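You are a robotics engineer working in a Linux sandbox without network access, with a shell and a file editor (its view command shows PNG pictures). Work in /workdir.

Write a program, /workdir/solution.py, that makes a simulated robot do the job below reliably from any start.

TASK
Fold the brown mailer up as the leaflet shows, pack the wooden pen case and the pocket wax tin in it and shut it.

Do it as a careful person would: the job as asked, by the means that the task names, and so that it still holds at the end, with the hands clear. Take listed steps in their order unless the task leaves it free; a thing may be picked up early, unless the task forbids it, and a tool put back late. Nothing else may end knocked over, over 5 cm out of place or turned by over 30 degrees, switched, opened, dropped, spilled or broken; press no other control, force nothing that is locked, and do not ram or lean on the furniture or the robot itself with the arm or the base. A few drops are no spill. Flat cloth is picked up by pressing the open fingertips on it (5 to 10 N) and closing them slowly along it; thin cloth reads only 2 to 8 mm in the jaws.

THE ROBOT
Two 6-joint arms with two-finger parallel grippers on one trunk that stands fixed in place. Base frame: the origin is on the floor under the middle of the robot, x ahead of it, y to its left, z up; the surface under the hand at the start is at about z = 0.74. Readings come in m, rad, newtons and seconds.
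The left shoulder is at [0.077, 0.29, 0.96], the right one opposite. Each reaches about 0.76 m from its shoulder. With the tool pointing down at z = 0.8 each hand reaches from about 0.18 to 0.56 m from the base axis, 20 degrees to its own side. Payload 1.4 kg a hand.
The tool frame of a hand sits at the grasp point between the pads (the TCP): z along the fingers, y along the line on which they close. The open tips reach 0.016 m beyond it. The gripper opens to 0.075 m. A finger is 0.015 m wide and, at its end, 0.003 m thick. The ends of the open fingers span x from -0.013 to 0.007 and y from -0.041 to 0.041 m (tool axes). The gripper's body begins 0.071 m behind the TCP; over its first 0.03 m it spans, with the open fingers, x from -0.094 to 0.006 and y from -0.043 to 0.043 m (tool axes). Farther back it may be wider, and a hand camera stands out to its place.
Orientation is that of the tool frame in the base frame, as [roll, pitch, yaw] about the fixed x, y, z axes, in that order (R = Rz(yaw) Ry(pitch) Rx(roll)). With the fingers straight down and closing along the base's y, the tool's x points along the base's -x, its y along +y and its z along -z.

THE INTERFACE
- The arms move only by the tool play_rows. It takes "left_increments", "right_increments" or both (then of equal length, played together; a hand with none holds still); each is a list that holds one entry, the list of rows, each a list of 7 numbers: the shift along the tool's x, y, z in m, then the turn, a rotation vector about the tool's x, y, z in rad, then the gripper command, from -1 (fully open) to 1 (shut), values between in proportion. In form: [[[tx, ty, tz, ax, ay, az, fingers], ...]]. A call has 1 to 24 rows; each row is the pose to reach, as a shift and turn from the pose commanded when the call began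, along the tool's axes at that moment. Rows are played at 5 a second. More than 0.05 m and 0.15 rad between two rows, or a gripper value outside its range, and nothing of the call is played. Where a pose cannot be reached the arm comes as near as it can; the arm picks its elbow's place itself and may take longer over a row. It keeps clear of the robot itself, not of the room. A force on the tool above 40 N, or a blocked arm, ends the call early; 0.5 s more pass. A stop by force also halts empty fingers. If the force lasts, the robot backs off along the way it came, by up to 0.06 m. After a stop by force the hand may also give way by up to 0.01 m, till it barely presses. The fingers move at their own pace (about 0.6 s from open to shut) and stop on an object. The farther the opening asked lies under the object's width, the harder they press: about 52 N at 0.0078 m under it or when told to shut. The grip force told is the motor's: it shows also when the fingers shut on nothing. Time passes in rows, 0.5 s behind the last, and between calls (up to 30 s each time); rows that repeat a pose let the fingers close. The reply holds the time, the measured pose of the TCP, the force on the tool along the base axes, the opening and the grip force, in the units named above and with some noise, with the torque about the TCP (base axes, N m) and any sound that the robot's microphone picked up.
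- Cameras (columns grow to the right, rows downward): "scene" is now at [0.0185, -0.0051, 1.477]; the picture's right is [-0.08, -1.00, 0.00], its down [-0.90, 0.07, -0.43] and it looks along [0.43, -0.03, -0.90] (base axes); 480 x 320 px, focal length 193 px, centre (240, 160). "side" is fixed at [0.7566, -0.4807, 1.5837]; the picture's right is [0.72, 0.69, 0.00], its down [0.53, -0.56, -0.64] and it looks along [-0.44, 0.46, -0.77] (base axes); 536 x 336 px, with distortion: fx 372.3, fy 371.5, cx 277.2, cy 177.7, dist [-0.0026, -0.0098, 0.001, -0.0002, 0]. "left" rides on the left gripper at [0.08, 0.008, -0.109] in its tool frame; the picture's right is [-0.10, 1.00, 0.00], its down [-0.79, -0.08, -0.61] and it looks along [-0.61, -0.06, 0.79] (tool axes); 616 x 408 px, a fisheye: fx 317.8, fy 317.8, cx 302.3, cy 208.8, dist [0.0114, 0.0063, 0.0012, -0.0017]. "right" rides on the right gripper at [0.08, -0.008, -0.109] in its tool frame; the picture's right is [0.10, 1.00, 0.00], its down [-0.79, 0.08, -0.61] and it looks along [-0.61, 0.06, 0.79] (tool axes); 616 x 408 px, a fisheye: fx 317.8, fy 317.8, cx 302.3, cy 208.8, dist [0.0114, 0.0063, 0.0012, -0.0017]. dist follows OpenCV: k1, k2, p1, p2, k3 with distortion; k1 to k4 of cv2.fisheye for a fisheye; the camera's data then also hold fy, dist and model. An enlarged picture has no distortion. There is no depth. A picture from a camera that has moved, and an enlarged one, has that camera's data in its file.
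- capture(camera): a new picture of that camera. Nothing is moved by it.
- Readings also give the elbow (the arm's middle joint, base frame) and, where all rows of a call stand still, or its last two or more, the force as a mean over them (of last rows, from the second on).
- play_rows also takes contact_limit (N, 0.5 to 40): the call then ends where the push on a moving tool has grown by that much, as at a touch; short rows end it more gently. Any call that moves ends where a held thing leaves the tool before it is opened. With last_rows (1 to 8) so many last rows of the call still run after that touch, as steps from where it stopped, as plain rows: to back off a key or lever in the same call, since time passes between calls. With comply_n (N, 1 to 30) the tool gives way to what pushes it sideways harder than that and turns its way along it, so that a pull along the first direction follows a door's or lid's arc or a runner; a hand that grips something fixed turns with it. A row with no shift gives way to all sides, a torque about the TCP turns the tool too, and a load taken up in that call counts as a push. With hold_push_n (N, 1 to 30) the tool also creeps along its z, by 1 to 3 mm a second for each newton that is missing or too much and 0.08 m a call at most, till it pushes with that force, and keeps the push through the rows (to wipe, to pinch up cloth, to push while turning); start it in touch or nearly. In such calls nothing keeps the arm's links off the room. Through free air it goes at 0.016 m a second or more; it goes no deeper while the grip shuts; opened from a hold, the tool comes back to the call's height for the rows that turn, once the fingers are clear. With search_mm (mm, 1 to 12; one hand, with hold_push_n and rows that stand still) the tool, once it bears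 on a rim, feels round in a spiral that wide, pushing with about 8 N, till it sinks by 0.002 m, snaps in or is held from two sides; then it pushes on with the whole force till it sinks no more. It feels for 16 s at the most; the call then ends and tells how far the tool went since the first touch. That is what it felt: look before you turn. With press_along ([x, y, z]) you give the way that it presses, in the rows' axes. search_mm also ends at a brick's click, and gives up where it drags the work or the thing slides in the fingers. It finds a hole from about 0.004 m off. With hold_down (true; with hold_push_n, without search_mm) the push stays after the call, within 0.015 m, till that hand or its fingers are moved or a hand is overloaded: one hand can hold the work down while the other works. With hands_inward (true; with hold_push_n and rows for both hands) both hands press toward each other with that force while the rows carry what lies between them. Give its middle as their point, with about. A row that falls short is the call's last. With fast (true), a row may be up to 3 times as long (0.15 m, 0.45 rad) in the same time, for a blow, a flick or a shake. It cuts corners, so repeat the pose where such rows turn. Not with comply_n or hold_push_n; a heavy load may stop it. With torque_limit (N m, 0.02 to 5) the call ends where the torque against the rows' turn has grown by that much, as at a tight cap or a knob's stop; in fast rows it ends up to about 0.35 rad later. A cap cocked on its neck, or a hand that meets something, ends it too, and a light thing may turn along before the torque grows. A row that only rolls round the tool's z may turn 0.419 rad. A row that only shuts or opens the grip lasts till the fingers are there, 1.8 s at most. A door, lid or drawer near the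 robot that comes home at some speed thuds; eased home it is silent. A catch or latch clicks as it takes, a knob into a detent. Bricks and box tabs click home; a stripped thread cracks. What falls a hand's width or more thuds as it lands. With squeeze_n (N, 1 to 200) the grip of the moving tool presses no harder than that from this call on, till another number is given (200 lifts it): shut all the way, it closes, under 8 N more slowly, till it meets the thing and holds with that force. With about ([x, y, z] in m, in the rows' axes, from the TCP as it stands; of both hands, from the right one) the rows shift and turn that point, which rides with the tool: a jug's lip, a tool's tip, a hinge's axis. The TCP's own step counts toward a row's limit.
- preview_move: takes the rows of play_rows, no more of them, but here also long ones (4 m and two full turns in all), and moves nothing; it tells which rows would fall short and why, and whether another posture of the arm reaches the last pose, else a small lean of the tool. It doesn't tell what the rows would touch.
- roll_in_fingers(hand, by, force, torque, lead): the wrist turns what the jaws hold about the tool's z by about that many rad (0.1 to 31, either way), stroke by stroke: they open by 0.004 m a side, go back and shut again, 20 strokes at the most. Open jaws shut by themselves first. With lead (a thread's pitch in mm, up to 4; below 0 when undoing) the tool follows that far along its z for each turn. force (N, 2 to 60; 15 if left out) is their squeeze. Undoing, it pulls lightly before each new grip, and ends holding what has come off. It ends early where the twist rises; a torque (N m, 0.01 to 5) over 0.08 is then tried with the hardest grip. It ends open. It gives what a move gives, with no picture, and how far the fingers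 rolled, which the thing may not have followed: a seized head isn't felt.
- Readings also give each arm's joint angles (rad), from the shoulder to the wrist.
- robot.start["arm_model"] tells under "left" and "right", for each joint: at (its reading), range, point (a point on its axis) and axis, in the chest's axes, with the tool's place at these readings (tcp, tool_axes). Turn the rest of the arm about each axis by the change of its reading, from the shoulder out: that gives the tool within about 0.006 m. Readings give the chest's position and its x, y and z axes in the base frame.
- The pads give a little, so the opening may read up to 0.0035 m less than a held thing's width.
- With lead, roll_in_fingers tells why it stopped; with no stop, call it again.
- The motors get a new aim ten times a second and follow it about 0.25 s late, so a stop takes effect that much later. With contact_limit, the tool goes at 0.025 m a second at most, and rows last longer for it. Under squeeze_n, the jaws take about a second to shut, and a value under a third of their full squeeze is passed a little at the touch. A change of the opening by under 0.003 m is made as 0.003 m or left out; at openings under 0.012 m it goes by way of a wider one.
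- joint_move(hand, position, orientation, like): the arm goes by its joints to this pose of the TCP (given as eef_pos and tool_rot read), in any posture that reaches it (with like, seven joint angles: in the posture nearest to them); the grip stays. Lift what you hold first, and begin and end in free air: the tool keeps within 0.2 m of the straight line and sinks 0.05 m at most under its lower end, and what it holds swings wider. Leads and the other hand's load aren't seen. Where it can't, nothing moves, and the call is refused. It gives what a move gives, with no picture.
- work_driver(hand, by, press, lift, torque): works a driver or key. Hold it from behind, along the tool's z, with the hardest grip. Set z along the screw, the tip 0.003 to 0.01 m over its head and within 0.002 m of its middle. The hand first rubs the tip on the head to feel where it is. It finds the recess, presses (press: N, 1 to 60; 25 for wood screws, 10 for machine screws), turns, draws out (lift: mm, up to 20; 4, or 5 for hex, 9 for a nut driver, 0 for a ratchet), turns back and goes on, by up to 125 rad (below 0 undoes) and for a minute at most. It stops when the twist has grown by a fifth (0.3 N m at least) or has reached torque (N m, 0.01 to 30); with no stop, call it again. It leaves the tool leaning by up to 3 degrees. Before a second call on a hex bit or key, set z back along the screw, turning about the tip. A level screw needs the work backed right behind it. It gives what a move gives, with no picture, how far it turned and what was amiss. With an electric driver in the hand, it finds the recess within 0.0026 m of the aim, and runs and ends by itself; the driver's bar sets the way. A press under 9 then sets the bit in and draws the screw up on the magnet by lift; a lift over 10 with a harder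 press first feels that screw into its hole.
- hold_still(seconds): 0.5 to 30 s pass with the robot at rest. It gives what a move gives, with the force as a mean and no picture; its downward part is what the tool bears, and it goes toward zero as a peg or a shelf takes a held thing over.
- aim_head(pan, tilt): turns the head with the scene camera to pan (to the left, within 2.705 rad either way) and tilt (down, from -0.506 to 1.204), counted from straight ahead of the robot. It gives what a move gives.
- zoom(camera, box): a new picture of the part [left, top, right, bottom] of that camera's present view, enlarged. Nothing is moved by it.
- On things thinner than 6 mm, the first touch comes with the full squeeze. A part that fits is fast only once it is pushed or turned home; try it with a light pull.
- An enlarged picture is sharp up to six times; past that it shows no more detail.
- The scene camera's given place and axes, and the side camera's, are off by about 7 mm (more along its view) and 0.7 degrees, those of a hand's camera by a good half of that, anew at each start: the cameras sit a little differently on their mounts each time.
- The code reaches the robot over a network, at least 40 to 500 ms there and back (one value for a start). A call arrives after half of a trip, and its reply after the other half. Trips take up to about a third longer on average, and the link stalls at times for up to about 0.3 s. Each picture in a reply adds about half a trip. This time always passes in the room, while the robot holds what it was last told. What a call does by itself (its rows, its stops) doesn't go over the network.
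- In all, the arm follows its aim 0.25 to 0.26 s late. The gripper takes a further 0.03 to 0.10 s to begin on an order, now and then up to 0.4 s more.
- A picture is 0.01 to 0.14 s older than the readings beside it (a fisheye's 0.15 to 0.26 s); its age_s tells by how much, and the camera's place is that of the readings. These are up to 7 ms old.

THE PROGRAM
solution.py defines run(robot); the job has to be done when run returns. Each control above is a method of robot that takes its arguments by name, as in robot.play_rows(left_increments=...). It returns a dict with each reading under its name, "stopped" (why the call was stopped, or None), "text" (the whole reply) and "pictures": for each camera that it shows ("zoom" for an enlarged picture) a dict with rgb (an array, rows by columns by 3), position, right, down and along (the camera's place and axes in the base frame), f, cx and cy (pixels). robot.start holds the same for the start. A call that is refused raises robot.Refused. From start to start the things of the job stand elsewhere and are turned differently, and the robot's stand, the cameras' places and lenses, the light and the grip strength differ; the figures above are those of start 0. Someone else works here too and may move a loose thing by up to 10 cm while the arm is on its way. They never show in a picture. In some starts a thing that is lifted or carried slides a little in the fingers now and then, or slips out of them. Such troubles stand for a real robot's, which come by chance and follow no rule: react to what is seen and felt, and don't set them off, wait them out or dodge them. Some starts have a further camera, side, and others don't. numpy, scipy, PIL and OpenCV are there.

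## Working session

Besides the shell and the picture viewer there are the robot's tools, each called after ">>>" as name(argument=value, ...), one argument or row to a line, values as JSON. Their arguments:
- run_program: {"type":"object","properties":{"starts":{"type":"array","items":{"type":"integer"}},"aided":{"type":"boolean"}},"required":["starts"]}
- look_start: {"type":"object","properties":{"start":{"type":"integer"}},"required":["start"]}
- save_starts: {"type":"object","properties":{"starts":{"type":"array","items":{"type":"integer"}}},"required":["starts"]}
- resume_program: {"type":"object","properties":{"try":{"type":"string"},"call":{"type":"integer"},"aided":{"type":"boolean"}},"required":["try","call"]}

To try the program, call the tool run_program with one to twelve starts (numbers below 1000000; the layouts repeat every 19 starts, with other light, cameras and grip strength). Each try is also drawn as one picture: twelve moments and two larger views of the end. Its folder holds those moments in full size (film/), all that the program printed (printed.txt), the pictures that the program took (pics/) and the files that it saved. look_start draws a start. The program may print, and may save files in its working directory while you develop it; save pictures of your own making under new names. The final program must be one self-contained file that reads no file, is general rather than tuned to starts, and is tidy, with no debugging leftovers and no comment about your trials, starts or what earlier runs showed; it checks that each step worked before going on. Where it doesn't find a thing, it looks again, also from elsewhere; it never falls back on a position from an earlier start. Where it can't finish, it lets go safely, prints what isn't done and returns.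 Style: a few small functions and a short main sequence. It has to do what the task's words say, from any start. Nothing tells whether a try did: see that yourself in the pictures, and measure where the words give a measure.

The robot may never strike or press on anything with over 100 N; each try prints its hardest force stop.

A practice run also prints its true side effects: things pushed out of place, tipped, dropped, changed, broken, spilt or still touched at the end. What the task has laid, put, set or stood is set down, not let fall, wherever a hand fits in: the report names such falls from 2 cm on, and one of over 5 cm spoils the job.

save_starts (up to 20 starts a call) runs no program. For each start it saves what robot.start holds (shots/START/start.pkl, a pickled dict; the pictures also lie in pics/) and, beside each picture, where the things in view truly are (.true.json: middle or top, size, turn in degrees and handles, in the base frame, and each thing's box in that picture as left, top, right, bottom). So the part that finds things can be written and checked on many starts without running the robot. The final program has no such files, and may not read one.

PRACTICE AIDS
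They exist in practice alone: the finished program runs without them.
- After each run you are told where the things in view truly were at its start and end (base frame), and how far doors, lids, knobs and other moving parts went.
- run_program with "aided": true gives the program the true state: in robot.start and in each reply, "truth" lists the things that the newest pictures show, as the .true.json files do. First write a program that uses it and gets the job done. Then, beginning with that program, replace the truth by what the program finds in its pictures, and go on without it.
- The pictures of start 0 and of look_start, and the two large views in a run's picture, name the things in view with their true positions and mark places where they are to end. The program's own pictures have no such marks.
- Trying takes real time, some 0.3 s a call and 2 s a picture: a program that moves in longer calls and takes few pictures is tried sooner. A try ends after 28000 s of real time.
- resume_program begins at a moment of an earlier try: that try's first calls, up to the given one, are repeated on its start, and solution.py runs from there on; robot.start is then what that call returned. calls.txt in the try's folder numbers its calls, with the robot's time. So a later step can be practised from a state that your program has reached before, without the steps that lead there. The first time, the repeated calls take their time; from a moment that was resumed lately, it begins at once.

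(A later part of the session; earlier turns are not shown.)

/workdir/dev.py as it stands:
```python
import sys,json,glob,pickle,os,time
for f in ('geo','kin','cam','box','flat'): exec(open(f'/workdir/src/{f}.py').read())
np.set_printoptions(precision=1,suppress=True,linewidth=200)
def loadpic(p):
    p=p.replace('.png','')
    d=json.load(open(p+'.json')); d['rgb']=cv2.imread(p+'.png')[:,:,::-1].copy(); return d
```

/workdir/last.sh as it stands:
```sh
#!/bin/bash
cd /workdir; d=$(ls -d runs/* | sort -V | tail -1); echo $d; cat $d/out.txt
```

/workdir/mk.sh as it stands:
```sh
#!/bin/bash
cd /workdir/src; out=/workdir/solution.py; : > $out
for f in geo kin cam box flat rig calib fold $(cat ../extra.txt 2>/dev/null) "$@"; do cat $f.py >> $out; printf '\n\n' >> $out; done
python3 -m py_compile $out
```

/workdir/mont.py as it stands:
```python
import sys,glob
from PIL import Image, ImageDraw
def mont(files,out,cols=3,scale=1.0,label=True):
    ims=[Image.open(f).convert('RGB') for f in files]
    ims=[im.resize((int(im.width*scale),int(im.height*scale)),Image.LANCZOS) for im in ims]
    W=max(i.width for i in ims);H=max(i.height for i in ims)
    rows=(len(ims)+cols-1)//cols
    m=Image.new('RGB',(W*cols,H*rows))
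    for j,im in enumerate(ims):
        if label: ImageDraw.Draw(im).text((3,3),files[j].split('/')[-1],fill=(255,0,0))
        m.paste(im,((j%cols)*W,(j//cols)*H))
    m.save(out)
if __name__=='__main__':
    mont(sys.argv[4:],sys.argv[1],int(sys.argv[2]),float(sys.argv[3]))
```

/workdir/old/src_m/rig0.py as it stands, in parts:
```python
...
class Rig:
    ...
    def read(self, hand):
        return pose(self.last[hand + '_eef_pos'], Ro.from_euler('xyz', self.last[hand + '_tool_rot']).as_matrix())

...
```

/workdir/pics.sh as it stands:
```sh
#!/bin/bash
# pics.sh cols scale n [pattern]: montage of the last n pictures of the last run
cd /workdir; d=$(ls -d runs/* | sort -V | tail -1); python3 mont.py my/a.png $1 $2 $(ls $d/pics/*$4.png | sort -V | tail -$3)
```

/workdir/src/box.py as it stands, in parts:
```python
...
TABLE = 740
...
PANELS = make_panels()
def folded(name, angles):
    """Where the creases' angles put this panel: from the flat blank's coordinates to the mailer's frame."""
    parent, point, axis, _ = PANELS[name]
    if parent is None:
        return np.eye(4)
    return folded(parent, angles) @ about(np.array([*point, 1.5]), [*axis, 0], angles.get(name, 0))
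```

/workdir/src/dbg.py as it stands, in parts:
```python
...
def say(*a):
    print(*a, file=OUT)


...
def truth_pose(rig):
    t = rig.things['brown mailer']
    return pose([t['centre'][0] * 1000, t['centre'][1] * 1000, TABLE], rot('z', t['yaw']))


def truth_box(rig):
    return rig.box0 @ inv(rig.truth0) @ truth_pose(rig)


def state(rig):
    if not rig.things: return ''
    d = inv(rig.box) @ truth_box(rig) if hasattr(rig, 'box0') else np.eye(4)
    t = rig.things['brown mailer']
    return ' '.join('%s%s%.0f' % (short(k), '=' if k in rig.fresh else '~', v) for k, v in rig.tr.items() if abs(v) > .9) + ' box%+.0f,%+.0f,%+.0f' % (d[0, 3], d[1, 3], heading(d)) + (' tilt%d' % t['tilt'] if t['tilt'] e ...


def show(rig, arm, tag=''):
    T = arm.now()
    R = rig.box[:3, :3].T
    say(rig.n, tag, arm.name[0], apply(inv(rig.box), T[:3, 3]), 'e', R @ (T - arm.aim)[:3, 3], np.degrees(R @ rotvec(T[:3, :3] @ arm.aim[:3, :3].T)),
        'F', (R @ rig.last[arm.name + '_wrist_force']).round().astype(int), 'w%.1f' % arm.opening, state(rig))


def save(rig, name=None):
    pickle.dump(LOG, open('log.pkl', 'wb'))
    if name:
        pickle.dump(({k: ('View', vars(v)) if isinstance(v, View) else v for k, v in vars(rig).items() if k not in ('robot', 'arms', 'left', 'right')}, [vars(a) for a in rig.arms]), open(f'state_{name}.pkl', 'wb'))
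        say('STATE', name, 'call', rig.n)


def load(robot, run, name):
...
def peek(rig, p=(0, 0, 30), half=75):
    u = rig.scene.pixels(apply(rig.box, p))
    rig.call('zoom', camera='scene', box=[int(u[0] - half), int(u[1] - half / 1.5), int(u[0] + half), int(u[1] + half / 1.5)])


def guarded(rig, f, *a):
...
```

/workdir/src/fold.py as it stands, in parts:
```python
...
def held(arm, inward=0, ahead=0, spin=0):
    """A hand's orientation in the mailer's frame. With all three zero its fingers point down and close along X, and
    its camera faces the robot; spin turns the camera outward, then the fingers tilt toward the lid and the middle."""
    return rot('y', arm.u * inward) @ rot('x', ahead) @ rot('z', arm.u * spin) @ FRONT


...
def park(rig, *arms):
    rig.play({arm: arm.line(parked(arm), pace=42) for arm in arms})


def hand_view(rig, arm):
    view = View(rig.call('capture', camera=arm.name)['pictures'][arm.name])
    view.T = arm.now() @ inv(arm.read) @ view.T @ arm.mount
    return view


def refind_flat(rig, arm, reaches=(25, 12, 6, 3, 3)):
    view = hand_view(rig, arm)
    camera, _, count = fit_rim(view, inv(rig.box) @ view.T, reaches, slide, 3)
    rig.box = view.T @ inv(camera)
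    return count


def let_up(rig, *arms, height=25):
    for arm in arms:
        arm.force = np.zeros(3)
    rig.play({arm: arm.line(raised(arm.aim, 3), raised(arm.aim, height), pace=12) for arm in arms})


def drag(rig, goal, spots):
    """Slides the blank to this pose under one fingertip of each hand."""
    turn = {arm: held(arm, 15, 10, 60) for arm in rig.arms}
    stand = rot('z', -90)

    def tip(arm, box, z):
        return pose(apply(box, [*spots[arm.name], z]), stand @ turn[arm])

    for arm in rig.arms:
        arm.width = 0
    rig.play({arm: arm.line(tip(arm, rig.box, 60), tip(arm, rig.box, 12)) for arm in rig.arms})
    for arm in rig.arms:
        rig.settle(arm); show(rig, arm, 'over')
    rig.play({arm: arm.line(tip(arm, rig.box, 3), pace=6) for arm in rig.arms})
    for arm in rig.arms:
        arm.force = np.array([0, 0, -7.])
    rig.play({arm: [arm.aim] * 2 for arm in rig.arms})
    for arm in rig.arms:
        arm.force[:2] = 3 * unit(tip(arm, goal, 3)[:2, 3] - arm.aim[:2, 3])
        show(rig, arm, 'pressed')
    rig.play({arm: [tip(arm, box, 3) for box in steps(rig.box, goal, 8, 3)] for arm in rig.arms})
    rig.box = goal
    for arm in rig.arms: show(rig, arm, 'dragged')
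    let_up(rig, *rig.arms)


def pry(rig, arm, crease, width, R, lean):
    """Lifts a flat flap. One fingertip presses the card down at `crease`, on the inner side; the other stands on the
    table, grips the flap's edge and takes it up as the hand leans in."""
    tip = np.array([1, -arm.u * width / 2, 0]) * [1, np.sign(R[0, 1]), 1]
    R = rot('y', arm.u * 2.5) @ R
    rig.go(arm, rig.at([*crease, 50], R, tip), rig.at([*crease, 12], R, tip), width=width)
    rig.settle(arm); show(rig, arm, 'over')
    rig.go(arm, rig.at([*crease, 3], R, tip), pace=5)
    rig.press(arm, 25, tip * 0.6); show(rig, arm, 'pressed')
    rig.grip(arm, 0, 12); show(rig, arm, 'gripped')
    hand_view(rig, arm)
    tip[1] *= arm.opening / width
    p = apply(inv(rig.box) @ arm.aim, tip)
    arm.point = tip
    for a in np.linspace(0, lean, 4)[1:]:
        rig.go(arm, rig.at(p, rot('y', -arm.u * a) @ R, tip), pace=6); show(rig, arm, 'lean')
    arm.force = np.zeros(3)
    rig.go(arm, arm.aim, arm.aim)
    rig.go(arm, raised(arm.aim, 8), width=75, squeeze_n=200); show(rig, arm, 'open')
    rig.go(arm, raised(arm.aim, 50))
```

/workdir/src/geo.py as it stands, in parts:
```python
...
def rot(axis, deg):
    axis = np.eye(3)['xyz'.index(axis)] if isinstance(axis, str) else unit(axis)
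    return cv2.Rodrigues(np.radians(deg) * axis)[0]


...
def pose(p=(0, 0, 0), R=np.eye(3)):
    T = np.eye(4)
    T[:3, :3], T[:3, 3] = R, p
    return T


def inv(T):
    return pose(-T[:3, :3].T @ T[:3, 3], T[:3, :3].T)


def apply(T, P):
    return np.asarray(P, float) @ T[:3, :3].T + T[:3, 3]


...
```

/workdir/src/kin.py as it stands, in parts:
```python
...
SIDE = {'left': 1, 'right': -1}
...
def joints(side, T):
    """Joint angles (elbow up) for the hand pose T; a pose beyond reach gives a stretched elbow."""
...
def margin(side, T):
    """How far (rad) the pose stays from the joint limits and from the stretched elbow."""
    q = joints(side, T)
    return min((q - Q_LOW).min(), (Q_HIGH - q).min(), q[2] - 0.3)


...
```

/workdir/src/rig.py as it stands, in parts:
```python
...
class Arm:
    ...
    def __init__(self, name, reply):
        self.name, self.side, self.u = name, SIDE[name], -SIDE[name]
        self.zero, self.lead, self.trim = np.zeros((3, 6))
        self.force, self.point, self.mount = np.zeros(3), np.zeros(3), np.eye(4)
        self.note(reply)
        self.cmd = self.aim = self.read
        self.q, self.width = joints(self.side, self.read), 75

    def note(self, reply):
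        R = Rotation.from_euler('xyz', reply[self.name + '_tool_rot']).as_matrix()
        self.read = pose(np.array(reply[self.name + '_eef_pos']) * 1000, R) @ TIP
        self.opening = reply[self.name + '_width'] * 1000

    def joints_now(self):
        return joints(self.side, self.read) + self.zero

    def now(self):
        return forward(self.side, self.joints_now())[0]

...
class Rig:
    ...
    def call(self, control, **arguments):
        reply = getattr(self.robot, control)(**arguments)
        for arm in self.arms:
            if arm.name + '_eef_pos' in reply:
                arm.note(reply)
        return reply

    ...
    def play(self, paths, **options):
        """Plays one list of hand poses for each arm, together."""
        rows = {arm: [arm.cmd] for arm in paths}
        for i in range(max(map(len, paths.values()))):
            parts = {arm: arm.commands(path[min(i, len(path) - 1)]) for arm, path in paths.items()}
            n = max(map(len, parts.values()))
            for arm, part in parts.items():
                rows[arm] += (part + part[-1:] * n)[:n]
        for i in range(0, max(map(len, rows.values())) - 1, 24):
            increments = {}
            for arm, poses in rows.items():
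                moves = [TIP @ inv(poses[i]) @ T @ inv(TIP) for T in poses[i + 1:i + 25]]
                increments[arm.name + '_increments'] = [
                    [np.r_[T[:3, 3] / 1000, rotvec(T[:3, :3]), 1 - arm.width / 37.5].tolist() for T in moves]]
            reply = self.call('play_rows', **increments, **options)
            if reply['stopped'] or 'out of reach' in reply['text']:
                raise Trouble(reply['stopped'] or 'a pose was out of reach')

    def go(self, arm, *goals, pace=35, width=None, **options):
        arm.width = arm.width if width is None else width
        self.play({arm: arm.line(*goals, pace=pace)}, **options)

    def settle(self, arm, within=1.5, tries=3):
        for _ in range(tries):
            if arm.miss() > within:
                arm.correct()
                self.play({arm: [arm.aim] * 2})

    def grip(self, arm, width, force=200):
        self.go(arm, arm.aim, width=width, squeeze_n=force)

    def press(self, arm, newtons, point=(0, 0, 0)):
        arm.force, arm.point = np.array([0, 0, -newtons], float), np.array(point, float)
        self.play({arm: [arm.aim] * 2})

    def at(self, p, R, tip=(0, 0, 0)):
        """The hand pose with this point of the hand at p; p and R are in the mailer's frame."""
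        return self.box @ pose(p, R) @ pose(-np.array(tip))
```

```bash
cd /workdir; cat >> src/fold.py <<'E'


def hold(rig, arm, spot, R, newtons):
    """Presses the card down on the table with shut fingers."""
    rig.go(arm, rig.at([*spot, 100], R), rig.at([*spot, 14], R), width=0)
    rig.settle(arm, 2)
    rig.go(arm, rig.at([*spot, 6], R), pace=5)
    rig.press(arm, newtons / 2)
    rig.press(arm, newtons); show(rig, arm, 'hold')


def lift(rig, arm, name, edge, R, top, push=11):
    """Raises a flat flap by the friction of one pad on its edge, and then pushes it on to the angle `top`."""
    _, point, axis, _ = PANELS[name]
    axis = np.array([*axis, 0.0])
    out = np.cross([0, 0, 1], axis)
    edge = np.array([*edge, 0.0])
    length = (edge - [*point, 0]) @ out
    hinge = edge - length * out + [0, 0, 1.5]
    R = rot(axis, -10) @ R
    tip = np.array([7 if R[2, 0] < 0 else -5, 17 * np.sign(R[:, 1] @ out), 0])
    start = edge + 6 * out
    rig.go(arm, rig.at(start + [0, 0, 60], R, tip), rig.at(start + [0, 0, 9], R, tip), width=34)
    rig.settle(arm); show(rig, arm, 'over')
    rig.go(arm, rig.at(start, R, tip), pace=5)
    rig.press(arm, 5, tip); show(rig, arm, 'down')
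    arm.force = rig.box[:3, :3] @ (-push * out - [0, 0, 4])
    rig.go(arm, rig.at(edge, R, tip), pace=3); show(rig, arm, 'pushed')
    hand_view(rig, arm)
    for a in (3, 8, 15, 25, 35, 50, 70, 90, 105, 120):
        if a > top: break
        turn = rot(axis, a)
        arm.force = rig.box[:3, :3] @ turn @ (-np.interp(a, [15, 50], [push, 0]) * out + [0, 0, 1.5])
        r = np.interp(a, [30, 70], [length, length - 14])
        rig.go(arm, rig.at(hinge + turn @ (r * out - [0, 0, 1.5]), R, tip), pace=5); show(rig, arm, f'a{a}')
    arm.force = np.zeros(3)
E
cat > src/e6.py <<'E'
def main(rig):
    L, R = rig.arms
    peek(rig)
    hold(rig, R, (15, -5), held(R, 40, 10), 26)
    say(refind_flat(rig, L), state(rig))
    save(rig, 'held')
    lift(rig, L, 'front', (-28, -119), held(L, 20, 0, 90), 120)
    hand_view(rig, L)
    rig.settle(L); show(rig, L, 'settled')
    save(rig, 'over')
    rig.go(L, rig.box @ pose([0, -45, 10]) @ inv(rig.box) @ L.aim, pace=8); show(rig, L, 'back')
    rig.call('hold_still', seconds=10); show(rig, L, 'wait')
    peek(rig)
    save(rig, 'front')


def run(robot):
    guarded(load(robot, 16, 'placed'), main)
E
./mk.sh dbg e6
```

```text
(no output)
```

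>>> resume_program(
  try="runs/016_start1",
  call=51,
  aided=true,
)

```text
start 1: the program ran to its end; ended at 132 s after 33 calls; force stops 0; side effects: order box is still touched; picture: runs/017_start1/film.png
truly, at the start (base frame, m): brown mailer middle [0.46, -0.001, 0.741], turned -90.0 degrees; wooden pen case middle [0.541, -0.45, 0.749], turned -139.0 degrees; brown mailer inside top [0.464, -0.001, 0.743], turned -90.0 degrees; pocket wax tin middle [0.59, 0.239, 0.749], turned 50.0 degrees; brown mailer left inner wall middle [0.46, 0.197, 0.741], turned to 0.0 degrees (shut 90.0, open 0.0); brown mailer left wall top middle [0.46, 0.164, 0.741], turned to 0.0 degrees (shut 90.0, open 0.0); brown mailer left front ear middle [0.373, 0.121, 0.741], turned to -0.0 degrees (shut 90.0, open 0.0); brown mailer right inner wall middle [0.46, -0.2, 0.741], turned to 0.0 degrees (shut 90.0, open 0.0); brown mailer left outer wall middle [0.46, 0.13, 0.741], turned to -0.0 degrees (shut 90.0, open 0.0)
truly, at the end (base frame, m): brown mailer middle [0.428, 0.002, 0.741], turned -90.0 degrees; wooden pen case middle [0.541, -0.45, 0.749], turned -139.0 degrees; brown mailer inside top [0.432, 0.002, 0.743], turned -90.0 degrees; pocket wax tin middle [0.59, 0.239, 0.749], turned 50.0 degrees; brown mailer front wall middle [0.341, 0.002, 0.741], turned to 0.0 degrees (shut 90.0, open 0.0); brown mailer back wall middle [0.516, 0.001, 0.742], turned to 0.0 degrees (shut 90.0, open 0.0); brown mailer right outer wall middle [0.428, -0.13, 0.742], turned to 0.1 degrees (shut 90.0, open 0.0); brown mailer left front ear middle [0.342, 0.125, 0.742], turned to 0.0 degrees (shut 90.0, open 0.0); brown mailer right front ear middle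 [0.341, -0.121, 0.742], turned to 0.0 degrees (shut 90.0, open 0.0); brown mailer right back ear middle [0.514, -0.122, 0.742], turned to 0.0 degrees (shut 90.0, open 0.0); brown mailer left outer wall middle [0.429, 0.133, 0.742], turned to 0.2 degrees (shut 90.0, open 0.0); brown mailer right wall top middle [0.427, -0.164, 0.742], turned to 0.1 degrees (shut 90.0, open 0.0); brown mailer left wall top middle [0.429, 0.167, 0.742], turned to 0.1 degrees (shut 90.0, open 0.0); brown mailer left back ear middle [0.516, 0.124, 0.742], turned to 0.0 degrees (shut 90.0, open 0.0); brown mailer right inner wall middle [0.427, -0.197, 0.742], turned to -0.0 degrees (shut 90.0, open 0.0); brown mailer lid middle [0.603, 0.001, 0.742], turned to -0.0 degrees (shut 90.0, open 0.0)
truly, parts that move: brown mailer left inner wall turns from 90 (shut) to 0 (open) degrees: 0 at the start, 0 to 0 on the way, 0 at the end; brown mailer left wall top turns from 90 (shut) to 0 (open) degrees: 0 at the start, 0 to 0.1 on the way, 0.1 at the end; brown mailer left front ear turns from 90 (shut) to 0 (open) degrees: -0 at the start, -0 to -0 on the way, 0 at the end; brown mailer right inner wall turns from 90 (shut) to 0 (open) degrees: 0 at the start, 0 to 0 on the way, -0 at the end; brown mailer left outer wall turns from 90 (shut) to 0 (open) degrees: -0 at the start, -0 to 0.2 on the way, 0.2 at the end; brown mailer right front ear turns from 90 (shut) to 0 (open) degrees: -0 at the start, -0 to -0 on the way, 0 at the end; brown mailer right wall top turns from 90 (shut) to 0 (open) degrees: 0 at the start, 0 to 0.1 on the way, 0.1 at the end; brown mailer right outer wall turns from 90 (shut) to 0 (open) degrees: -0 at the start, -0 to 0.1 on the way, 0.1 at the end
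```

```bash
cd /workdir; ./last.sh | head -40
```

```text
runs/017_start1
58 hold r [21.  -4.4 -5.2] e [  6.    0.6 -11.2] [ 0.8 -1.5 -0.8] F [ 1 -2 29] w0.0  box+2,+4,-2
119  box+2,-0,-0
STATE held call 59
63 over l [ -23.  -108.8   15.1] e [-1.6 -0.1  0.8] [0.2 0.2 0.7] F [ 2  4 -2] w34.6  box+2,-0,-0
65 down l [ -24.2 -108.9    6.9] e [-2.7 -0.2  1.6] [0.2 0.7 0.7] F [-3 -2 13] w34.3  box+2,-0,-0
66 pushed l [-34.2 -57.1  20.5] e [-12.7  45.5  15.2] [8.1 2.9 1.8] F [-2 -2  2] w34.6  box+7,+5,-1
68 a3 l [-31.2 -48.1  36.6] e [-9.8 54.6 28.1] [10.7  2.1  2.2] F [-1 -1 -3] w34.6  box+7,+5,-1
69 a8 l [-31.3 -46.9  38. ] e [-9.8 55.4 24.1] [11.   2.1  2.2] F [ 0 -1 -3] w34.6  box+7,+5,-1
70 a15 l [-32.  -49.1  41.3] e [-10.6  51.8  20. ] [10.   2.5  1.9] F [-1  0 -4] w34.6  box+6,+5,-1
71 a25 l [-30.3 -61.8  44. ] e [-8.8 35.8 12.5] [6.9 1.5 1.4] F [ 1  0 -3] w34.6  box+6,+5,-1
72 a35 l [-27.8 -70.   45.3] e [-6.4 21.   5.5] [3.8 1.1 0.5] F [ 1  0 -3] w34.6  box+6,+5,-1
73 a50 l [-20.2 -72.   51.9] e [1.2 5.3 4.3] [ 1.3 -0.3 -0.6] F [-3 -5  1] w34.6  box+6,+5,-1
74 a70 l [-20.4 -52.4  55. ] e [1.1 6.5 4.1] [ 1.5 -0.2 -0.6] F [-3 -6  0] w34.6  box+6,+5,-1
75 a90 l [-22.1 -37.1  57.2] e [-0.6  5.6  2.9] [ 1.5  0.2 -0.6] F [-3 -6  0] w34.6  box+6,+5,-1
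76 a105 l [-23.  -24.9  54.3] e [-1.6  5.4  1.3] [ 0.9  0.1 -0.6] F [-4 -6  1] w34.6  box+6,+5,-1
77 a120 l [-22.7 -13.4  49.8] e [-1.3  5.3  1.1] [ 0.8  0.2 -0.4] F [-3 -6  1] w34.6  box+6,+5,-1
81 settled l [-18.9 -17.2  49.2] e [2.5 1.5 0.5] [ 0.3 -0.5 -0.5] F [0 0 2] w34.6  box+6,+5,-1
STATE over call 81
82 back l [-20.9 -59.1  59.4] e [0.5 4.6 0.7] [ 0.6 -0.2  0.6] F [ 3  5 -1] w34.6  box+6,+5,-1
83 wait l [-21.6 -60.8  58.9] e [-0.2  2.9  0.2] [ 0.6 -0.1  0.8] F [ 4  5 -1] w34.6  box+6,+5,-1
STATE front call 84
```

```bash
cd /workdir; cat >> dev.py <<'E'
for f in ('rig','calib','fold'): exec(open(f'/workdir/src/{f}.py').read())
class FakeArm:
    def __init__(s,name): s.name,s.side,s.u=name,SIDE[name],-SIDE[name]
L,R=FakeArm('left'),FakeArm('right')
def BOX(x,y=0,yaw=-90): return pose([x,y,TABLE],rot('z',yaw))
E
python3 - <<'E'
exec(open('dev.py').read())
print('W left wing by left hand: margin at lean 0/20/42')
for x1,y1 in ((310,0),(340,0),(310,50),(340,80)):
    for ahead in (20,30,40,50):
        print(x1,y1,ahead,[round(margin(1,BOX(x1,y1)@pose([-72,185,3],rot('y',a)@held(L,0,ahead))@pose([0,36,0])),2) for a in (0,20,42)],
          'lift',[round(margin(1,BOX(x1,y1)@pose([-115,185,3],held(L,i,ahead))),2) for i in (35,50)])
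print('W back ear')
for x1,y1 in ((310,0),(340,0)):
    for ahead in (0,10,20,30):
        print(x1,y1,ahead,[round(margin(1,BOX(x1,y1)@pose([-80,88,3],rot('y',a)@held(L,0,ahead))@pose([0,36,0])),2) for a in (0,20,42)])
print('W inner wall')
for x1,y1 in ((380,0),(410,0)):
    for ahead in (0,10,20,30):
        print(x1,y1,ahead,[round(margin(1,BOX(x1,y1)@pose([-158,0,3],rot('y',a)@held(L,0,ahead))@pose([0,36,0])),2) for a in (0,20,42,58)])
print('W front')
for x1,y1 in ((380,0),(410,0),(430,0)):
    for inw in (0,15,30):
        print(x1,y1,inw,[round(margin(1,BOX(x1,y1)@pose([-60,-50,3],rot('x',-a)@held(L,inw,0,90))@pose([0,-36,0])),2) for a in (0,20,42,50)])
E
```

```text
W left wing by left hand: margin at lean 0/20/42
310 0 20 [np.float64(1.08), np.float64(0.73), np.float64(-0.05)] lift [np.float64(1.05), np.float64(0.79)]
310 0 30 [np.float64(1.3), np.float64(0.98), np.float64(0.58)] lift [np.float64(1.03), np.float64(0.9)]
310 0 40 [np.float64(1.09), np.float64(0.91), np.float64(0.59)] lift [np.float64(0.86), np.float64(0.62)]
310 0 50 [np.float64(0.93), np.float64(0.84), np.float64(0.54)] lift [np.float64(0.57), np.float64(0.32)]
340 0 20 [np.float64(0.99), np.float64(0.63), np.float64(-0.05)] lift [np.float64(1.04), np.float64(0.78)]
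340 0 30 [np.float64(1.22), np.float64(0.99), np.float64(0.47)] lift [np.float64(1.14), np.float64(0.89)]
340 0 40 [np.float64(1.23), np.float64(0.93), np.float64(0.6)] lift [np.float64(0.97), np.float64(0.72)]
340 0 50 [np.float64(1.05), np.float64(0.87), np.float64(0.57)] lift [np.float64(0.66), np.float64(0.43)]
310 50 20 [np.float64(1.15), np.float64(0.88), np.float64(0.43)] lift [np.float64(1.0), np.float64(0.72)]
310 50 30 [np.float64(1.18), np.float64(1.01), np.float64(0.67)] lift [np.float64(1.0), np.float64(0.81)]
310 50 40 [np.float64(0.98), np.float64(0.96), np.float64(0.61)] lift [np.float64(0.82), np.float64(0.68)]
310 50 50 [np.float64(0.81), np.float64(0.91), np.float64(0.59)] lift [np.float64(0.55), np.float64(0.33)]
340 80 20 [np.float64(1.1), np.float64(0.88), np.float64(0.49)] lift [np.float64(0.96), np.float64(0.69)]
340 80 30 [np.float64(1.28), np.float64(1.05), np.float64(0.68)] lift [np.float64(1.02), np.float64(0.76)]
340 80 40 [np.float64(1.07), np.float64(1.01), np.float64(0.65)] lift [np.float64(0.96), np.float64(0.82)]
340 80 50 [np.float64(0.89), np.float64(0.98), np.float64(0.65)] lift [np.float64(0.66), np.float64(0.47)]
W back ear
310 0 0 [np.float64(0.79), np.float64(0.44), np.float64(-0.2)]
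310 0 10 [np.float64(1.05), np.float64(0.68), np.float64(0.14)]
310 0 20 [np.float64(1.04), np.float64(0.93), np.float64(0.41)]
310 0 30 [np.float64(0.86), np.float64(0.95), np.float64(0.67)]
340 0 0 [np.float64(0.7), np.float64(0.34), np.float64(-0.3)]
340 0 10 [np.float64(0.98), np.float64(0.62), np.float64(0.03)]
340 0 20 [np.float64(1.17), np.float64(0.89), np.float64(0.37)]
340 0 30 [np.float64(0.97), np.float64(0.96), np.float64(0.67)]
W inner wall
380 0 0 [np.float64(0.91), np.float64(0.67), np.float64(0.26), np.float64(-0.17)]
380 0 10 [np.float64(1.0), np.float64(0.91), np.float64(0.5), np.float64(0.08)]
380 0 20 [np.float64(0.8), np.float64(0.99), np.float64(0.75), np.float64(0.33)]
380 0 30 [np.float64(0.61), np.float64(0.8), np.float64(0.66), np.float64(0.48)]
410 0 0 [np.float64(0.84), np.float64(0.6), np.float64(0.18), np.float64(-0.36)]
410 0 10 [np.float64(1.11), np.float64(0.86), np.float64(0.45), np.float64(0.01)]
410 0 20 [np.float64(0.93), np.float64(1.08), np.float64(0.73), np.float64(0.31)]
410 0 30 [np.float64(0.73), np.float64(0.91), np.float64(0.66), np.float64(0.46)]
W front
380 0 0 [np.float64(0.94), np.float64(0.52), np.float64(-0.06), np.float64(-0.38)]
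380 0 15 [np.float64(0.92), np.float64(0.76), np.float64(0.18), np.float64(-0.08)]
380 0 30 [np.float64(0.71), np.float64(0.92), np.float64(0.41), np.float64(0.16)]
410 0 0 [np.float64(0.89), np.float64(0.43), np.float64(-0.28), np.float64(-0.53)]
410 0 15 [np.float64(1.03), np.float64(0.67), np.float64(0.03), np.float64(-0.3)]
410 0 30 [np.float64(0.83), np.float64(0.91), np.float64(0.27), np.float64(0.01)]
430 0 0 [np.float64(0.86), np.float64(0.37), np.float64(-0.43), np.float64(-0.54)]
430 0 15 [np.float64(1.11), np.float64(0.61), np.float64(-0.09), np.float64(-0.47)]
430 0 30 [np.float64(0.91), np.float64(0.84), np.float64(0.18), np.float64(-0.13)]
```

```bash
cd /workdir; python3 - <<'E'
s=open('src/fold.py').read()
s=s[:s.index('def pry(')]
s=s.replace("np.array([0, 0, -7.])","np.array([0, 0, -10.])").replace("arm.force[:2] = 3 *","arm.force[:2] = 5 *")
s+='''def crease_axes(name):
    """A flat panel's crease: its axis, and the level direction that leads from it out across the panel."""
    axis = np.array([*PANELS[name][2], 0.0])
    return axis, np.cross([0, 0, 1], axis)


def lowest(R, y=0):
    """The corner of the fingertip that meets the table first."""
    return np.array([np.interp(R[2, 0], [-0.1, 0.1], [6, -4]), y, 0])


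def pry(rig, arm, name, edge, R, lean, newtons=22, squeeze=10):
    """Lifts a flat flap. One fingertip presses the card down beyond the crease; the other stands on the table, grips
    the flap's edge and takes it up as the hand leans in."""
    axis, out = crease_axes(name)
    R = rot(axis, -2.3) @ R
    tip = lowest(R, -37 * np.sign(R[:, 1] @ out))
    spot = np.array([*edge, 0]) - 69.5 * out
    rig.go(arm, rig.at(spot + [0, 0, 70], R, tip), rig.at(spot + [0, 0, 12], R, tip), width=75, squeeze_n=squeeze)
    rig.settle(arm); show(rig, arm, 'over')
    rig.go(arm, rig.at(spot + [0, 0, 3], R, tip), pace=5)
    rig.press(arm, newtons / 2, tip * [1, 0.3, 1])
    rig.press(arm, newtons, tip * [1, 0.5, 1]); show(rig, arm, 'pressed')
    hand_view(rig, arm)
    rig.grip(arm, 0, squeeze); show(rig, arm, 'gripped')
    arm.point = tip = tip * [1, arm.opening / 75, 1]
    p = apply(inv(rig.box) @ arm.aim, tip)
    for a in np.linspace(0, lean, 4)[1:]:
        rig.go(arm, rig.at(p, rot(axis, a) @ R, tip), pace=8); show(rig, arm, 'lean')
    hand_view(rig, arm)
    rig.press(arm, 3, tip)
    rig.grip(arm, 75)
    let_up(rig, arm, height=50); show(rig, arm, 'open')


def hold(rig, arm, spot, R, newtons=14):
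    """Presses the card down on the table with shut fingers."""
    tip = lowest(R)
    rig.go(arm, rig.at([*spot, 110], R, tip), rig.at([*spot, 14], R, tip), width=0)
    rig.settle(arm, 2)
    rig.go(arm, rig.at([*spot, 4], R, tip), pace=5)
    rig.press(arm, newtons, tip); show(rig, arm, 'hold')


def on(name, angles, p):
    return apply(folded(name, angles), p)


def sweep_back(rig, arm, top):
    u, R = arm.u, held(arm, 55, 12)
    rig.go(arm, rig.at([u * 160, 185, 60], R), rig.at([u * 158, 185, 12], R), width=0)
    rig.settle(arm)
    rig.go(arm, rig.at([u * 156, 185, 2], R), pace=5)
    rig.press(arm, 3); show(rig, arm, 'down')
    rig.go(arm, rig.at([u * 120, 185, 2], R), pace=6); show(rig, arm, 'under')
    hand_view(rig, arm)
    arm.force = np.zeros(3)
    for part in np.array_split(np.linspace(0, top, 25)[1:], 5):
        path = [rig.at(on('lid', {'back': a, 'lid': min(a / 2, 12)}, [u * np.interp(a, [0, 15, 45], [115, 100, 82]), 185, -5]), R) for a in part]
        rig.go(arm, *path, pace=14); show(rig, arm, f'a{part[-1]:.0f}')
    peek(rig)
'''
open('src/fold.py','w').write(s)
E
cat > src/e6.py <<'E'
def main(rig):
    L, R = rig.arms
    peek(rig)
    drag(rig, pose([340, 0, TABLE], rot('z', -90)), {'left': (-130, 20), 'right': (130, 20)})
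    park(rig, R)
    rig.go(L, rig.at([-110, 150, 110], held(L, 10, 25)), width=75)
    say(refind_flat(rig, L), state(rig))
    rig.box0, rig.truth0 = rig.box, truth_pose(rig)
    save(rig, 'placed')
    pry(rig, L, 'left wing', (-142, 188), held(L, 0, 32), 40)
    save(rig, 'pried')
    hold(rig, R, (60, -5), held(R, 45, 5))
    rig.go(L, rig.at([-130, 120, 110], held(L, 30, 20)), width=75)
    say(refind_flat(rig, L), state(rig))
    save(rig, 'held')
    sweep_back(rig, L, 120)
    rig.settle(L); show(rig, L, 'settled')
    save(rig, 'over')
    rig.go(L, rig.box @ pose([0, 110, 30]) @ inv(rig.box) @ L.aim, pace=10); show(rig, L, 'back')
    rig.call('hold_still', seconds=10); show(rig, L, 'wait')
    peek(rig)
    save(rig, 'back')


def run(robot):
    guarded(load(robot, 16, 'placed'), main)
E
./mk.sh dbg e6
```

```text
(no output)
```

>>> resume_program(
  try="runs/016_start1",
  call=51,
  aided=true,
)

```text
start 1: the program ran to its end; ended at 127 s after 29 calls; force stops 0; side effects: none; picture: runs/018_start1/film.png
truly, at the start (base frame, m): brown mailer middle [0.46, -0.001, 0.741], turned -90.0 degrees; wooden pen case middle [0.541, -0.45, 0.749], turned -139.0 degrees; brown mailer inside top [0.464, -0.001, 0.743], turned -90.0 degrees; pocket wax tin middle [0.59, 0.239, 0.749], turned 50.0 degrees; brown mailer left inner wall middle [0.46, 0.197, 0.741], turned to 0.0 degrees (shut 90.0, open 0.0); brown mailer left wall top middle [0.46, 0.164, 0.741], turned to 0.0 degrees (shut 90.0, open 0.0); brown mailer left front ear middle [0.373, 0.121, 0.741], turned to -0.0 degrees (shut 90.0, open 0.0); brown mailer right inner wall middle [0.46, -0.2, 0.741], turned to 0.0 degrees (shut 90.0, open 0.0); brown mailer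 left outer wall middle [0.46, 0.13, 0.741], turned to -0.0 degrees (shut 90.0, open 0.0)
truly, at the end (base frame, m): brown mailer middle [0.361, 0.002, 0.742], turned -91.0 degrees; wooden pen case middle [0.541, -0.45, 0.749], turned -139.0 degrees; brown mailer inside top [0.365, 0.002, 0.743], turned -91.0 degrees; pocket wax tin middle [0.59, 0.239, 0.749], turned 50.0 degrees; brown mailer left lid wing middle [0.537, 0.106, 0.757], turned to 42.4 degrees (shut 90.0, open 0.0); brown mailer left back ear middle [0.449, 0.124, 0.742], turned to 0.1 degrees (shut 90.0, open 0.0); brown mailer lid middle [0.535, 0.0, 0.741], turned to 0.0 degrees (shut 90.0, open 0.0); brown mailer tuck flap middle [0.618, -0.001, 0.742], turned to 0.1 degrees (shut 90.0, open 0.0); brown mailer back wall middle [0.449, 0.001, 0.742], turned to -0.0 degrees (shut 90.0, open 0.0); brown mailer left outer wall middle [0.362, 0.133, 0.742], turned to 0.0 degrees (shut 90.0, open 0.0); brown mailer left wall top middle [0.363, 0.167, 0.742], turned to 0.2 degrees (shut 90.0, open 0.0); brown mailer left inner wall middle [0.363, 0.2, 0.742], turned to -0.0 degrees (shut 90.0, open 0.0); brown mailer right lid wing middle [0.534, -0.112, 0.742], turned to 0.0 degrees (shut 90.0, open 0.0); brown mailer right back ear middle [0.446, -0.122, 0.742], turned to 0.0 degrees (shut 90.0, open 0.0); brown mailer left front ear middle [0.275, 0.126, 0.742], turned to 0.0 degrees (shut 90.0, open 0.0); brown mailer front wall middle [0.273, 0.003, 0.742], turned to 0.0 degrees (shut 90.0, open 0.0)
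truly, parts that move: brown mailer left inner wall turns from 90 (shut) to 0 (open) degrees: 0 at the start, 0 to 0 on the way, -0 at the end; brown mailer left wall top turns from 90 (shut) to 0 (open) degrees: 0 at the start, 0 to 0.2 on the way, 0.2 at the end; brown mailer left front ear turns from 90 (shut) to 0 (open) degrees: -0 at the start, -0 to -0 on the way, 0 at the end; brown mailer right inner wall turns from 90 (shut) to 0 (open) degrees: 0 at the start, 0 to 0 on the way, -0 at the end; brown mailer left outer wall turns from 90 (shut) to 0 (open) degrees: -0 at the start, -0 to -0 on the way, 0 at the end; brown mailer left back ear turns from 90 (shut) to 0 (open) degrees: 0 at the start, 0 to 0.1 on the way, 0.1 at the end; brown mailer back wall turns from 90 (shut) to 0 (open) degrees: -0 at the start, -0 to -0 on the way, -0 at the end; brown mailer left lid wing turns from 90 (shut) to 0 (open) degrees: 0 at the start, 0 to 42.7 on the way, 42.4 at the end
```

```bash
cd /workdir; ./last.sh | head -60; ./pics.sh 3 .8 6
```

```text
runs/018_start1
56 over l [-131.1   20.9   13.9] e [-1.1  0.9  1.9] [ 0.3  0.6 -0.5] F [-1  0 -4] w0.0  box+2,+4,-2
59 over r [133.4  16.3  10.8] e [ 3.4 -3.7 -1.2] [-0.8 -0.7 -1.1] F [-1  4 -3] w0.0  box+2,+4,-2
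61 pressed l [-131.8   21.2    3.8] e [-1.8  1.2  0.8] [ 0.6  1.1 -0.7] F [ 1  2 17] w0.0  box+2,+4,-2
61 pressed r [132.3  20.5   4. ] e [2.3 0.5 1. ] [ 0.2 -0.4 -1.3] F [-1  1 13] w0.0  box+2,+4,-2
62 dragged l [-127.8   36.9    4.3] e [ 2.2 16.9  1.3] [ 4.2 -0.6  0.8] F [-1  6  7] w0.0  box+3,+35,-1
62 dragged r [126.6  37.8   4.5] e [-3.4 17.8  1.5] [ 4.2  0.9 -0.9] F [0 7 8] w0.0  box+3,+35,-1
82  box+2,+3,-1
STATE placed call 66
70 over l [-108.7  191.5   12.2] e [ 0.9 -1.6 -1.5] [-0.4 -0.  -0.8] F [-4 -6  2] w74.9  box+0,+0,+0
73 pressed l [-113.7  183.9   -3.7] e [-4.1 -9.2 -8.4] [-1.2  1.6 -1. ] F [-1 -4 30] w74.9  box+0,+0,+0
75 gripped l [-111.6  185.6   -3.7] e [-2.  -7.5 -8.4] [-0.8  1.4 -1.4] F [-3 -7 30] w63.1  box-1,+1,+0
76 lean l [-106.4  187.1    5.4] e [ 1.9 -6.  -6.4] [-1.7  0.  -1.5] F [-4 -8 28] w62.4 lw=16 box-1,+1,+0
77 lean l [-102.7  189.1   18.5] e [ 2.7 -4.  -0. ] [-1.1  0.9 -0.8] F [-4 -6 26] w60.0 lw=34 box-1,+1,+0
78 lean l [-103.4  189.4   22.1] e [-2.3 -3.7 -2.3] [-0.7  1.9 -0. ] F [-2  0 24] w48.5 lw=43 box-1,+1,+0
80 STOPPED stopped in row 4 (left hand): the held thing left the tool; the commanded pose is now the measured one
TROUBLE stopped in row 4 (left hand): the held thing left the tool; the commanded pose is now the measured one
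```

View /workdir/my/a.png

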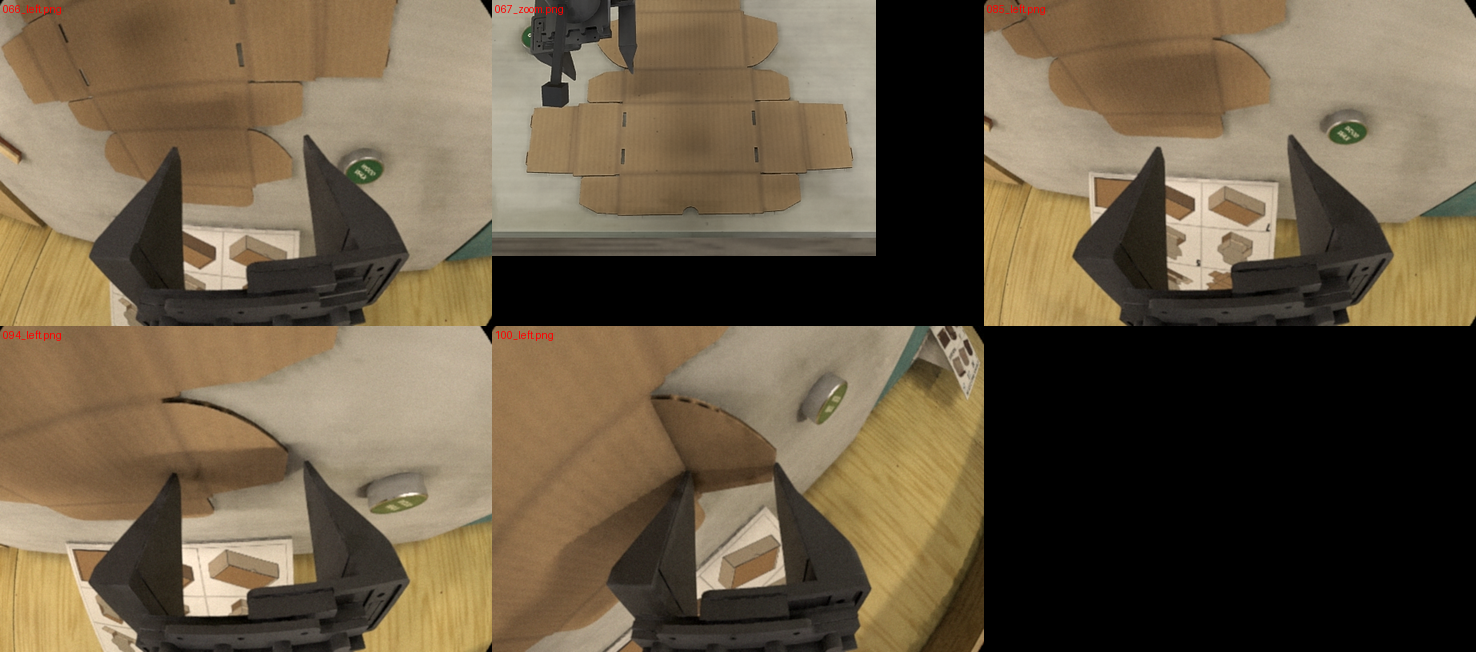

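```bash
cd /workdir; python3 - <<'E'
s=open('src/fold.py').read()
s=s.replace("""    rig.press(arm, 3, tip)
    rig.grip(arm, 75)
""","""    rig.grip(arm, min(arm.opening + 10, 75))
    rig.press(arm, 3, tip)
""")
open('src/fold.py','w').write(s)
s=open('src/rig.py').read()
s=s.replace("""            if reply['stopped'] or 'out of reach' in reply['text']:
""","""            if reply['stopped'] or 'out of reach' in reply['text']:
                for arm in paths:
                    arm.restart()
""")
s=s.replace("""        self.zero, self.lead, self.trim = np.zeros((3, 6))
        self.force, self.point, self.mount = np.zeros(3), np.zeros(3), np.eye(4)
        self.note(reply)
        self.cmd = self.aim = self.read
        self.q, self.width = joints(self.side, self.read), 75
""","""        self.zero, self.mount, self.width = np.zeros(6), np.eye(4), 75
        self.note(reply)
        self.restart()

    def restart(self):
        self.lead, self.trim = np.zeros((2, 6))
        self.force, self.point = np.zeros((2, 3))
        self.cmd, self.aim, self.q = self.read, self.now(), self.joints_now()
""")
open('src/rig.py','w').write(s)
E
cat > src/e7.py <<'E'
def main(rig):
    L, R = rig.arms
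    for name, Rh, w, N, dy in (('shut', held(L, 0, 0, 90), 0, 8, 60), ('shut tilt', held(L, 25, 0, 90), 0, 8, -60), ('light', held(L, 0, 0, 90), 0, 4, 60), ('open', held(L, 0, 0, 90), 60, 8, -60)):
        rig.box = truth_box(rig)
        rig.go(L, rig.at([-10, 60, 50], Rh), rig.at([-10, 60, 12], Rh), width=w); rig.settle(L)
        rig.go(L, rig.at([-10, 60, 3], Rh), pace=5); rig.press(L, N); show(rig, L, name)
        for k in range(1, 5):
            rig.go(L, rig.at([-10, 60 + dy * k / 4, 3], Rh), pace=4); show(rig, L)
        let_up(rig, L)


def run(robot):
    guarded(load(robot, 18, 'placed'), main)
E
./mk.sh dbg e7
```

```text
(no output)
```

>>> resume_program(
  try="runs/018_start1",
  call=66,
  aided=true,
)

```text
start 1: the program ran to its end; ended at 163 s after 43 calls; force stops 0; side effects: none; picture: runs/019_start1/film.png
truly, at the start (base frame, m): brown mailer middle [0.46, -0.001, 0.741], turned -90.0 degrees; wooden pen case middle [0.541, -0.45, 0.749], turned -139.0 degrees; brown mailer inside top [0.464, -0.001, 0.743], turned -90.0 degrees; pocket wax tin middle [0.59, 0.239, 0.749], turned 50.0 degrees; brown mailer left inner wall middle [0.46, 0.197, 0.741], turned to 0.0 degrees (shut 90.0, open 0.0); brown mailer left wall top middle [0.46, 0.164, 0.741], turned to 0.0 degrees (shut 90.0, open 0.0); brown mailer left front ear middle [0.373, 0.121, 0.741], turned to -0.0 degrees (shut 90.0, open 0.0); brown mailer right inner wall middle [0.46, -0.2, 0.741], turned to 0.0 degrees (shut 90.0, open 0.0); brown mailer left outer wall middle [0.46, 0.13, 0.741], turned to -0.0 degrees (shut 90.0, open 0.0)
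truly, at the end (base frame, m): brown mailer middle [0.349, 0.003, 0.742], turned -91.0 degrees; wooden pen case middle [0.541, -0.45, 0.749], turned -139.0 degrees; brown mailer inside top [0.353, 0.003, 0.743], turned -91.0 degrees; pocket wax tin middle [0.59, 0.239, 0.749], turned 50.0 degrees; brown mailer back wall middle [0.437, 0.002, 0.742], turned to 0.0 degrees (shut 90.0, open 0.0); brown mailer left outer wall middle [0.351, 0.135, 0.742], turned to 0.0 degrees (shut 90.0, open 0.0); brown mailer left back ear middle [0.437, 0.125, 0.742], turned to 0.0 degrees (shut 90.0, open 0.0); brown mailer front wall middle [0.261, 0.004, 0.742], turned to 0.0 degrees (shut 90.0, open 0.0); brown mailer lid middle [0.524, 0.001, 0.742], turned to -0.0 degrees (shut 90.0, open 0.0); brown mailer right back ear middle [0.434, -0.121, 0.742], turned to 0.0 degrees (shut 90.0, open 0.0); brown mailer right outer wall middle [0.347, -0.128, 0.742], turned to 0.0 degrees (shut 90.0, open 0.0); brown mailer left wall top middle [0.351, 0.169, 0.742], turned to 0.1 degrees (shut 90.0, open 0.0); brown mailer left front ear middle [0.264, 0.127, 0.742], turned to 0.0 degrees (shut 90.0, open 0.0); brown mailer left lid wing middle [0.526, 0.113, 0.742], turned to 0.0 degrees (shut 90.0, open 0.0); brown mailer right front ear middle [0.261, -0.119, 0.742], turned to 0.0 degrees (shut 90.0, open 0.0); brown mailer right wall top middle [0.347, -0.162, 0.742], turned to 0.1 degrees (shut 90.0, open 0.0)
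truly, parts that move: brown mailer left inner wall turns from 90 (shut) to 0 (open) degrees: 0 at the start, 0 to 0 on the way, -0 at the end; brown mailer left wall top turns from 90 (shut) to 0 (open) degrees: 0 at the start, 0 to 0.2 on the way, 0.1 at the end; brown mailer left front ear turns from 90 (shut) to 0 (open) degrees: -0 at the start, -0 to -0 on the way, 0 at the end; brown mailer right inner wall turns from 90 (shut) to 0 (open) degrees: 0 at the start, 0 to 0 on the way, -0 at the end; brown mailer left outer wall turns from 90 (shut) to 0 (open) degrees: -0 at the start, -0 to -0 on the way, 0 at the end; brown mailer left back ear turns from 90 (shut) to 0 (open) degrees: 0 at the start, 0 to 0 on the way, 0 at the end; brown mailer back wall turns from 90 (shut) to 0 (open) degrees: -0 at the start, -0 to -0 on the way, 0 at the end; brown mailer left lid wing turns from 90 (shut) to 0 (open) degrees: 0 at the start, 0 to 0 on the way, 0 at the end
```

```bash
cd /workdir; ./last.sh | head -60; sed -i 's/load(robot, 16,/load(robot, 18,/; /drag(rig/d; /park(rig, R)/d; /rig.at(\[-110, 150/d; /rig.box0, rig/d; /placed.)$/d' src/e6.py; ./mk.sh dbg e6; head -8 src/e6.py
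```

```text
runs/019_start1
72 shut l [-7.  61.6  5.1] e [3.  1.6 2.1] [ 0.  -1.1 -0.6] F [ 2  1 11] w0.0  box+0,+0,+0
73  l [-7.  62.7  5. ] e [  3.  -12.3   2. ] [-2.4 -0.4 -0.6] F [-5 -7 10] w0.0  box+0,+0,+0
74  l [-6.8 64.3  5.4] e [  3.2 -25.7   2.4] [-5.1 -0.1 -0.5] F [ -4 -10  10] w0.0  box+0,+0,+0
75  l [-14.2  64.9  -3.7] e [ -4.2 -40.1  -6.7] [-8.4  1.6 -0.3] F [-2 -8  8] w0.0  box+0,+7,+0
76  l [-4.8 83.7 14. ] e [  5.2 -36.3  11. ] [-5.3 -1.5 -0.3] F [ 2 -3 13] w0.0  box+1,+13,+0
82 shut tilt l [-10.7  60.8   6.2] e [-0.7  0.8  3.2] [-0.1 -0.1  0.8] F [ 1 -1 11] w0.0  box+0,+0,+0
83  l [-7.8 59.1  6.8] e [ 2.2 14.1  3.8] [ 2.5 -0.6  1. ] F [2 6 6] w0.0  box+0,+0,+0
84  l [-7.4 57.7  7. ] e [ 2.6 27.7  4. ] [ 5.5 -0.8  1.1] F [2 7 5] w0.0  box+0,+0,+0
85  l [-8.7 47.   7.1] e [ 1.3 32.   4.1] [ 6.2 -0.8  1.3] F [1 7 3] w0.0  box-1,-9,+0
86  l [-9.  30.2  7.2] e [ 1.  30.2  4.2] [ 6.3 -0.5  1.5] F [1 7 5] w0.0  box-0,-21,+0
93 light l [-6.9 59.4  5.5] e [ 3.1 -0.6  2.5] [-0.3 -0.6 -0.9] F [ 3  4 10] w0.0  box+0,+0,+0
94  l [-8.9 62.6  5.4] e [  1.1 -12.4   2.4] [-2.6 -0.  -0.6] F [-5 -9  6] w0.0  box+0,+0,+0
95  l [-8.7 69.5  5.5] e [  1.3 -20.5   2.5] [-4.2  0.2 -0.7] F [ -5 -10   6] w0.0  box+0,+5,+1
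96  l [-8.2 84.6  5.6] e [  1.8 -20.4   2.6] [-4.2 -0.  -0.6] F [ -6 -11   6] w0.0  box-1,+17,+1
97  l [-11.3 107.2  -6.3] e [ -1.3 -12.8  -9.3] [-3.3 -0.8 -0.6] F [-1 -2  1] w0.0  box+2,+30,+0
104 open l [-5.5 59.2  5.2] e [ 4.5 -0.8  2.2] [-0.  -1.3  0.7] F [-2 -4 11] w59.5  box+0,+0,+0
105  l [-3.8 56.6  6.8] e [ 6.2 11.6  3.8] [ 1.3 -2.3  0.4] F [ 5 10  7] w59.3  box+0,+0,+0
106  l [-4.1 48.7  7.9] e [ 5.9 18.7  4.9] [ 3.2 -2.3  0.4] F [4 8 7] w59.3  box-0,-7,+0
107  l [-4.  34.8  8.1] e [ 6.  19.8  5.1] [ 3.4 -1.9  0.5] F [4 9 6] w59.3  box-0,-18,-1
108  l [-4.6 20.3  8. ] e [ 5.4 20.3  5. ] [ 3.6 -2.2  0.3] F [4 8 8] w59.3  box-0,-31,-1
def main(rig):
    L, R = rig.arms
    peek(rig)
    say(refind_flat(rig, L), state(rig))
    pry(rig, L, 'left wing', (-142, 188), held(L, 0, 32), 40)
    save(rig, 'pried')
    hold(rig, R, (60, -5), held(R, 45, 5))
    rig.go(L, rig.at([-130, 120, 110], held(L, 30, 20)), width=75)
```

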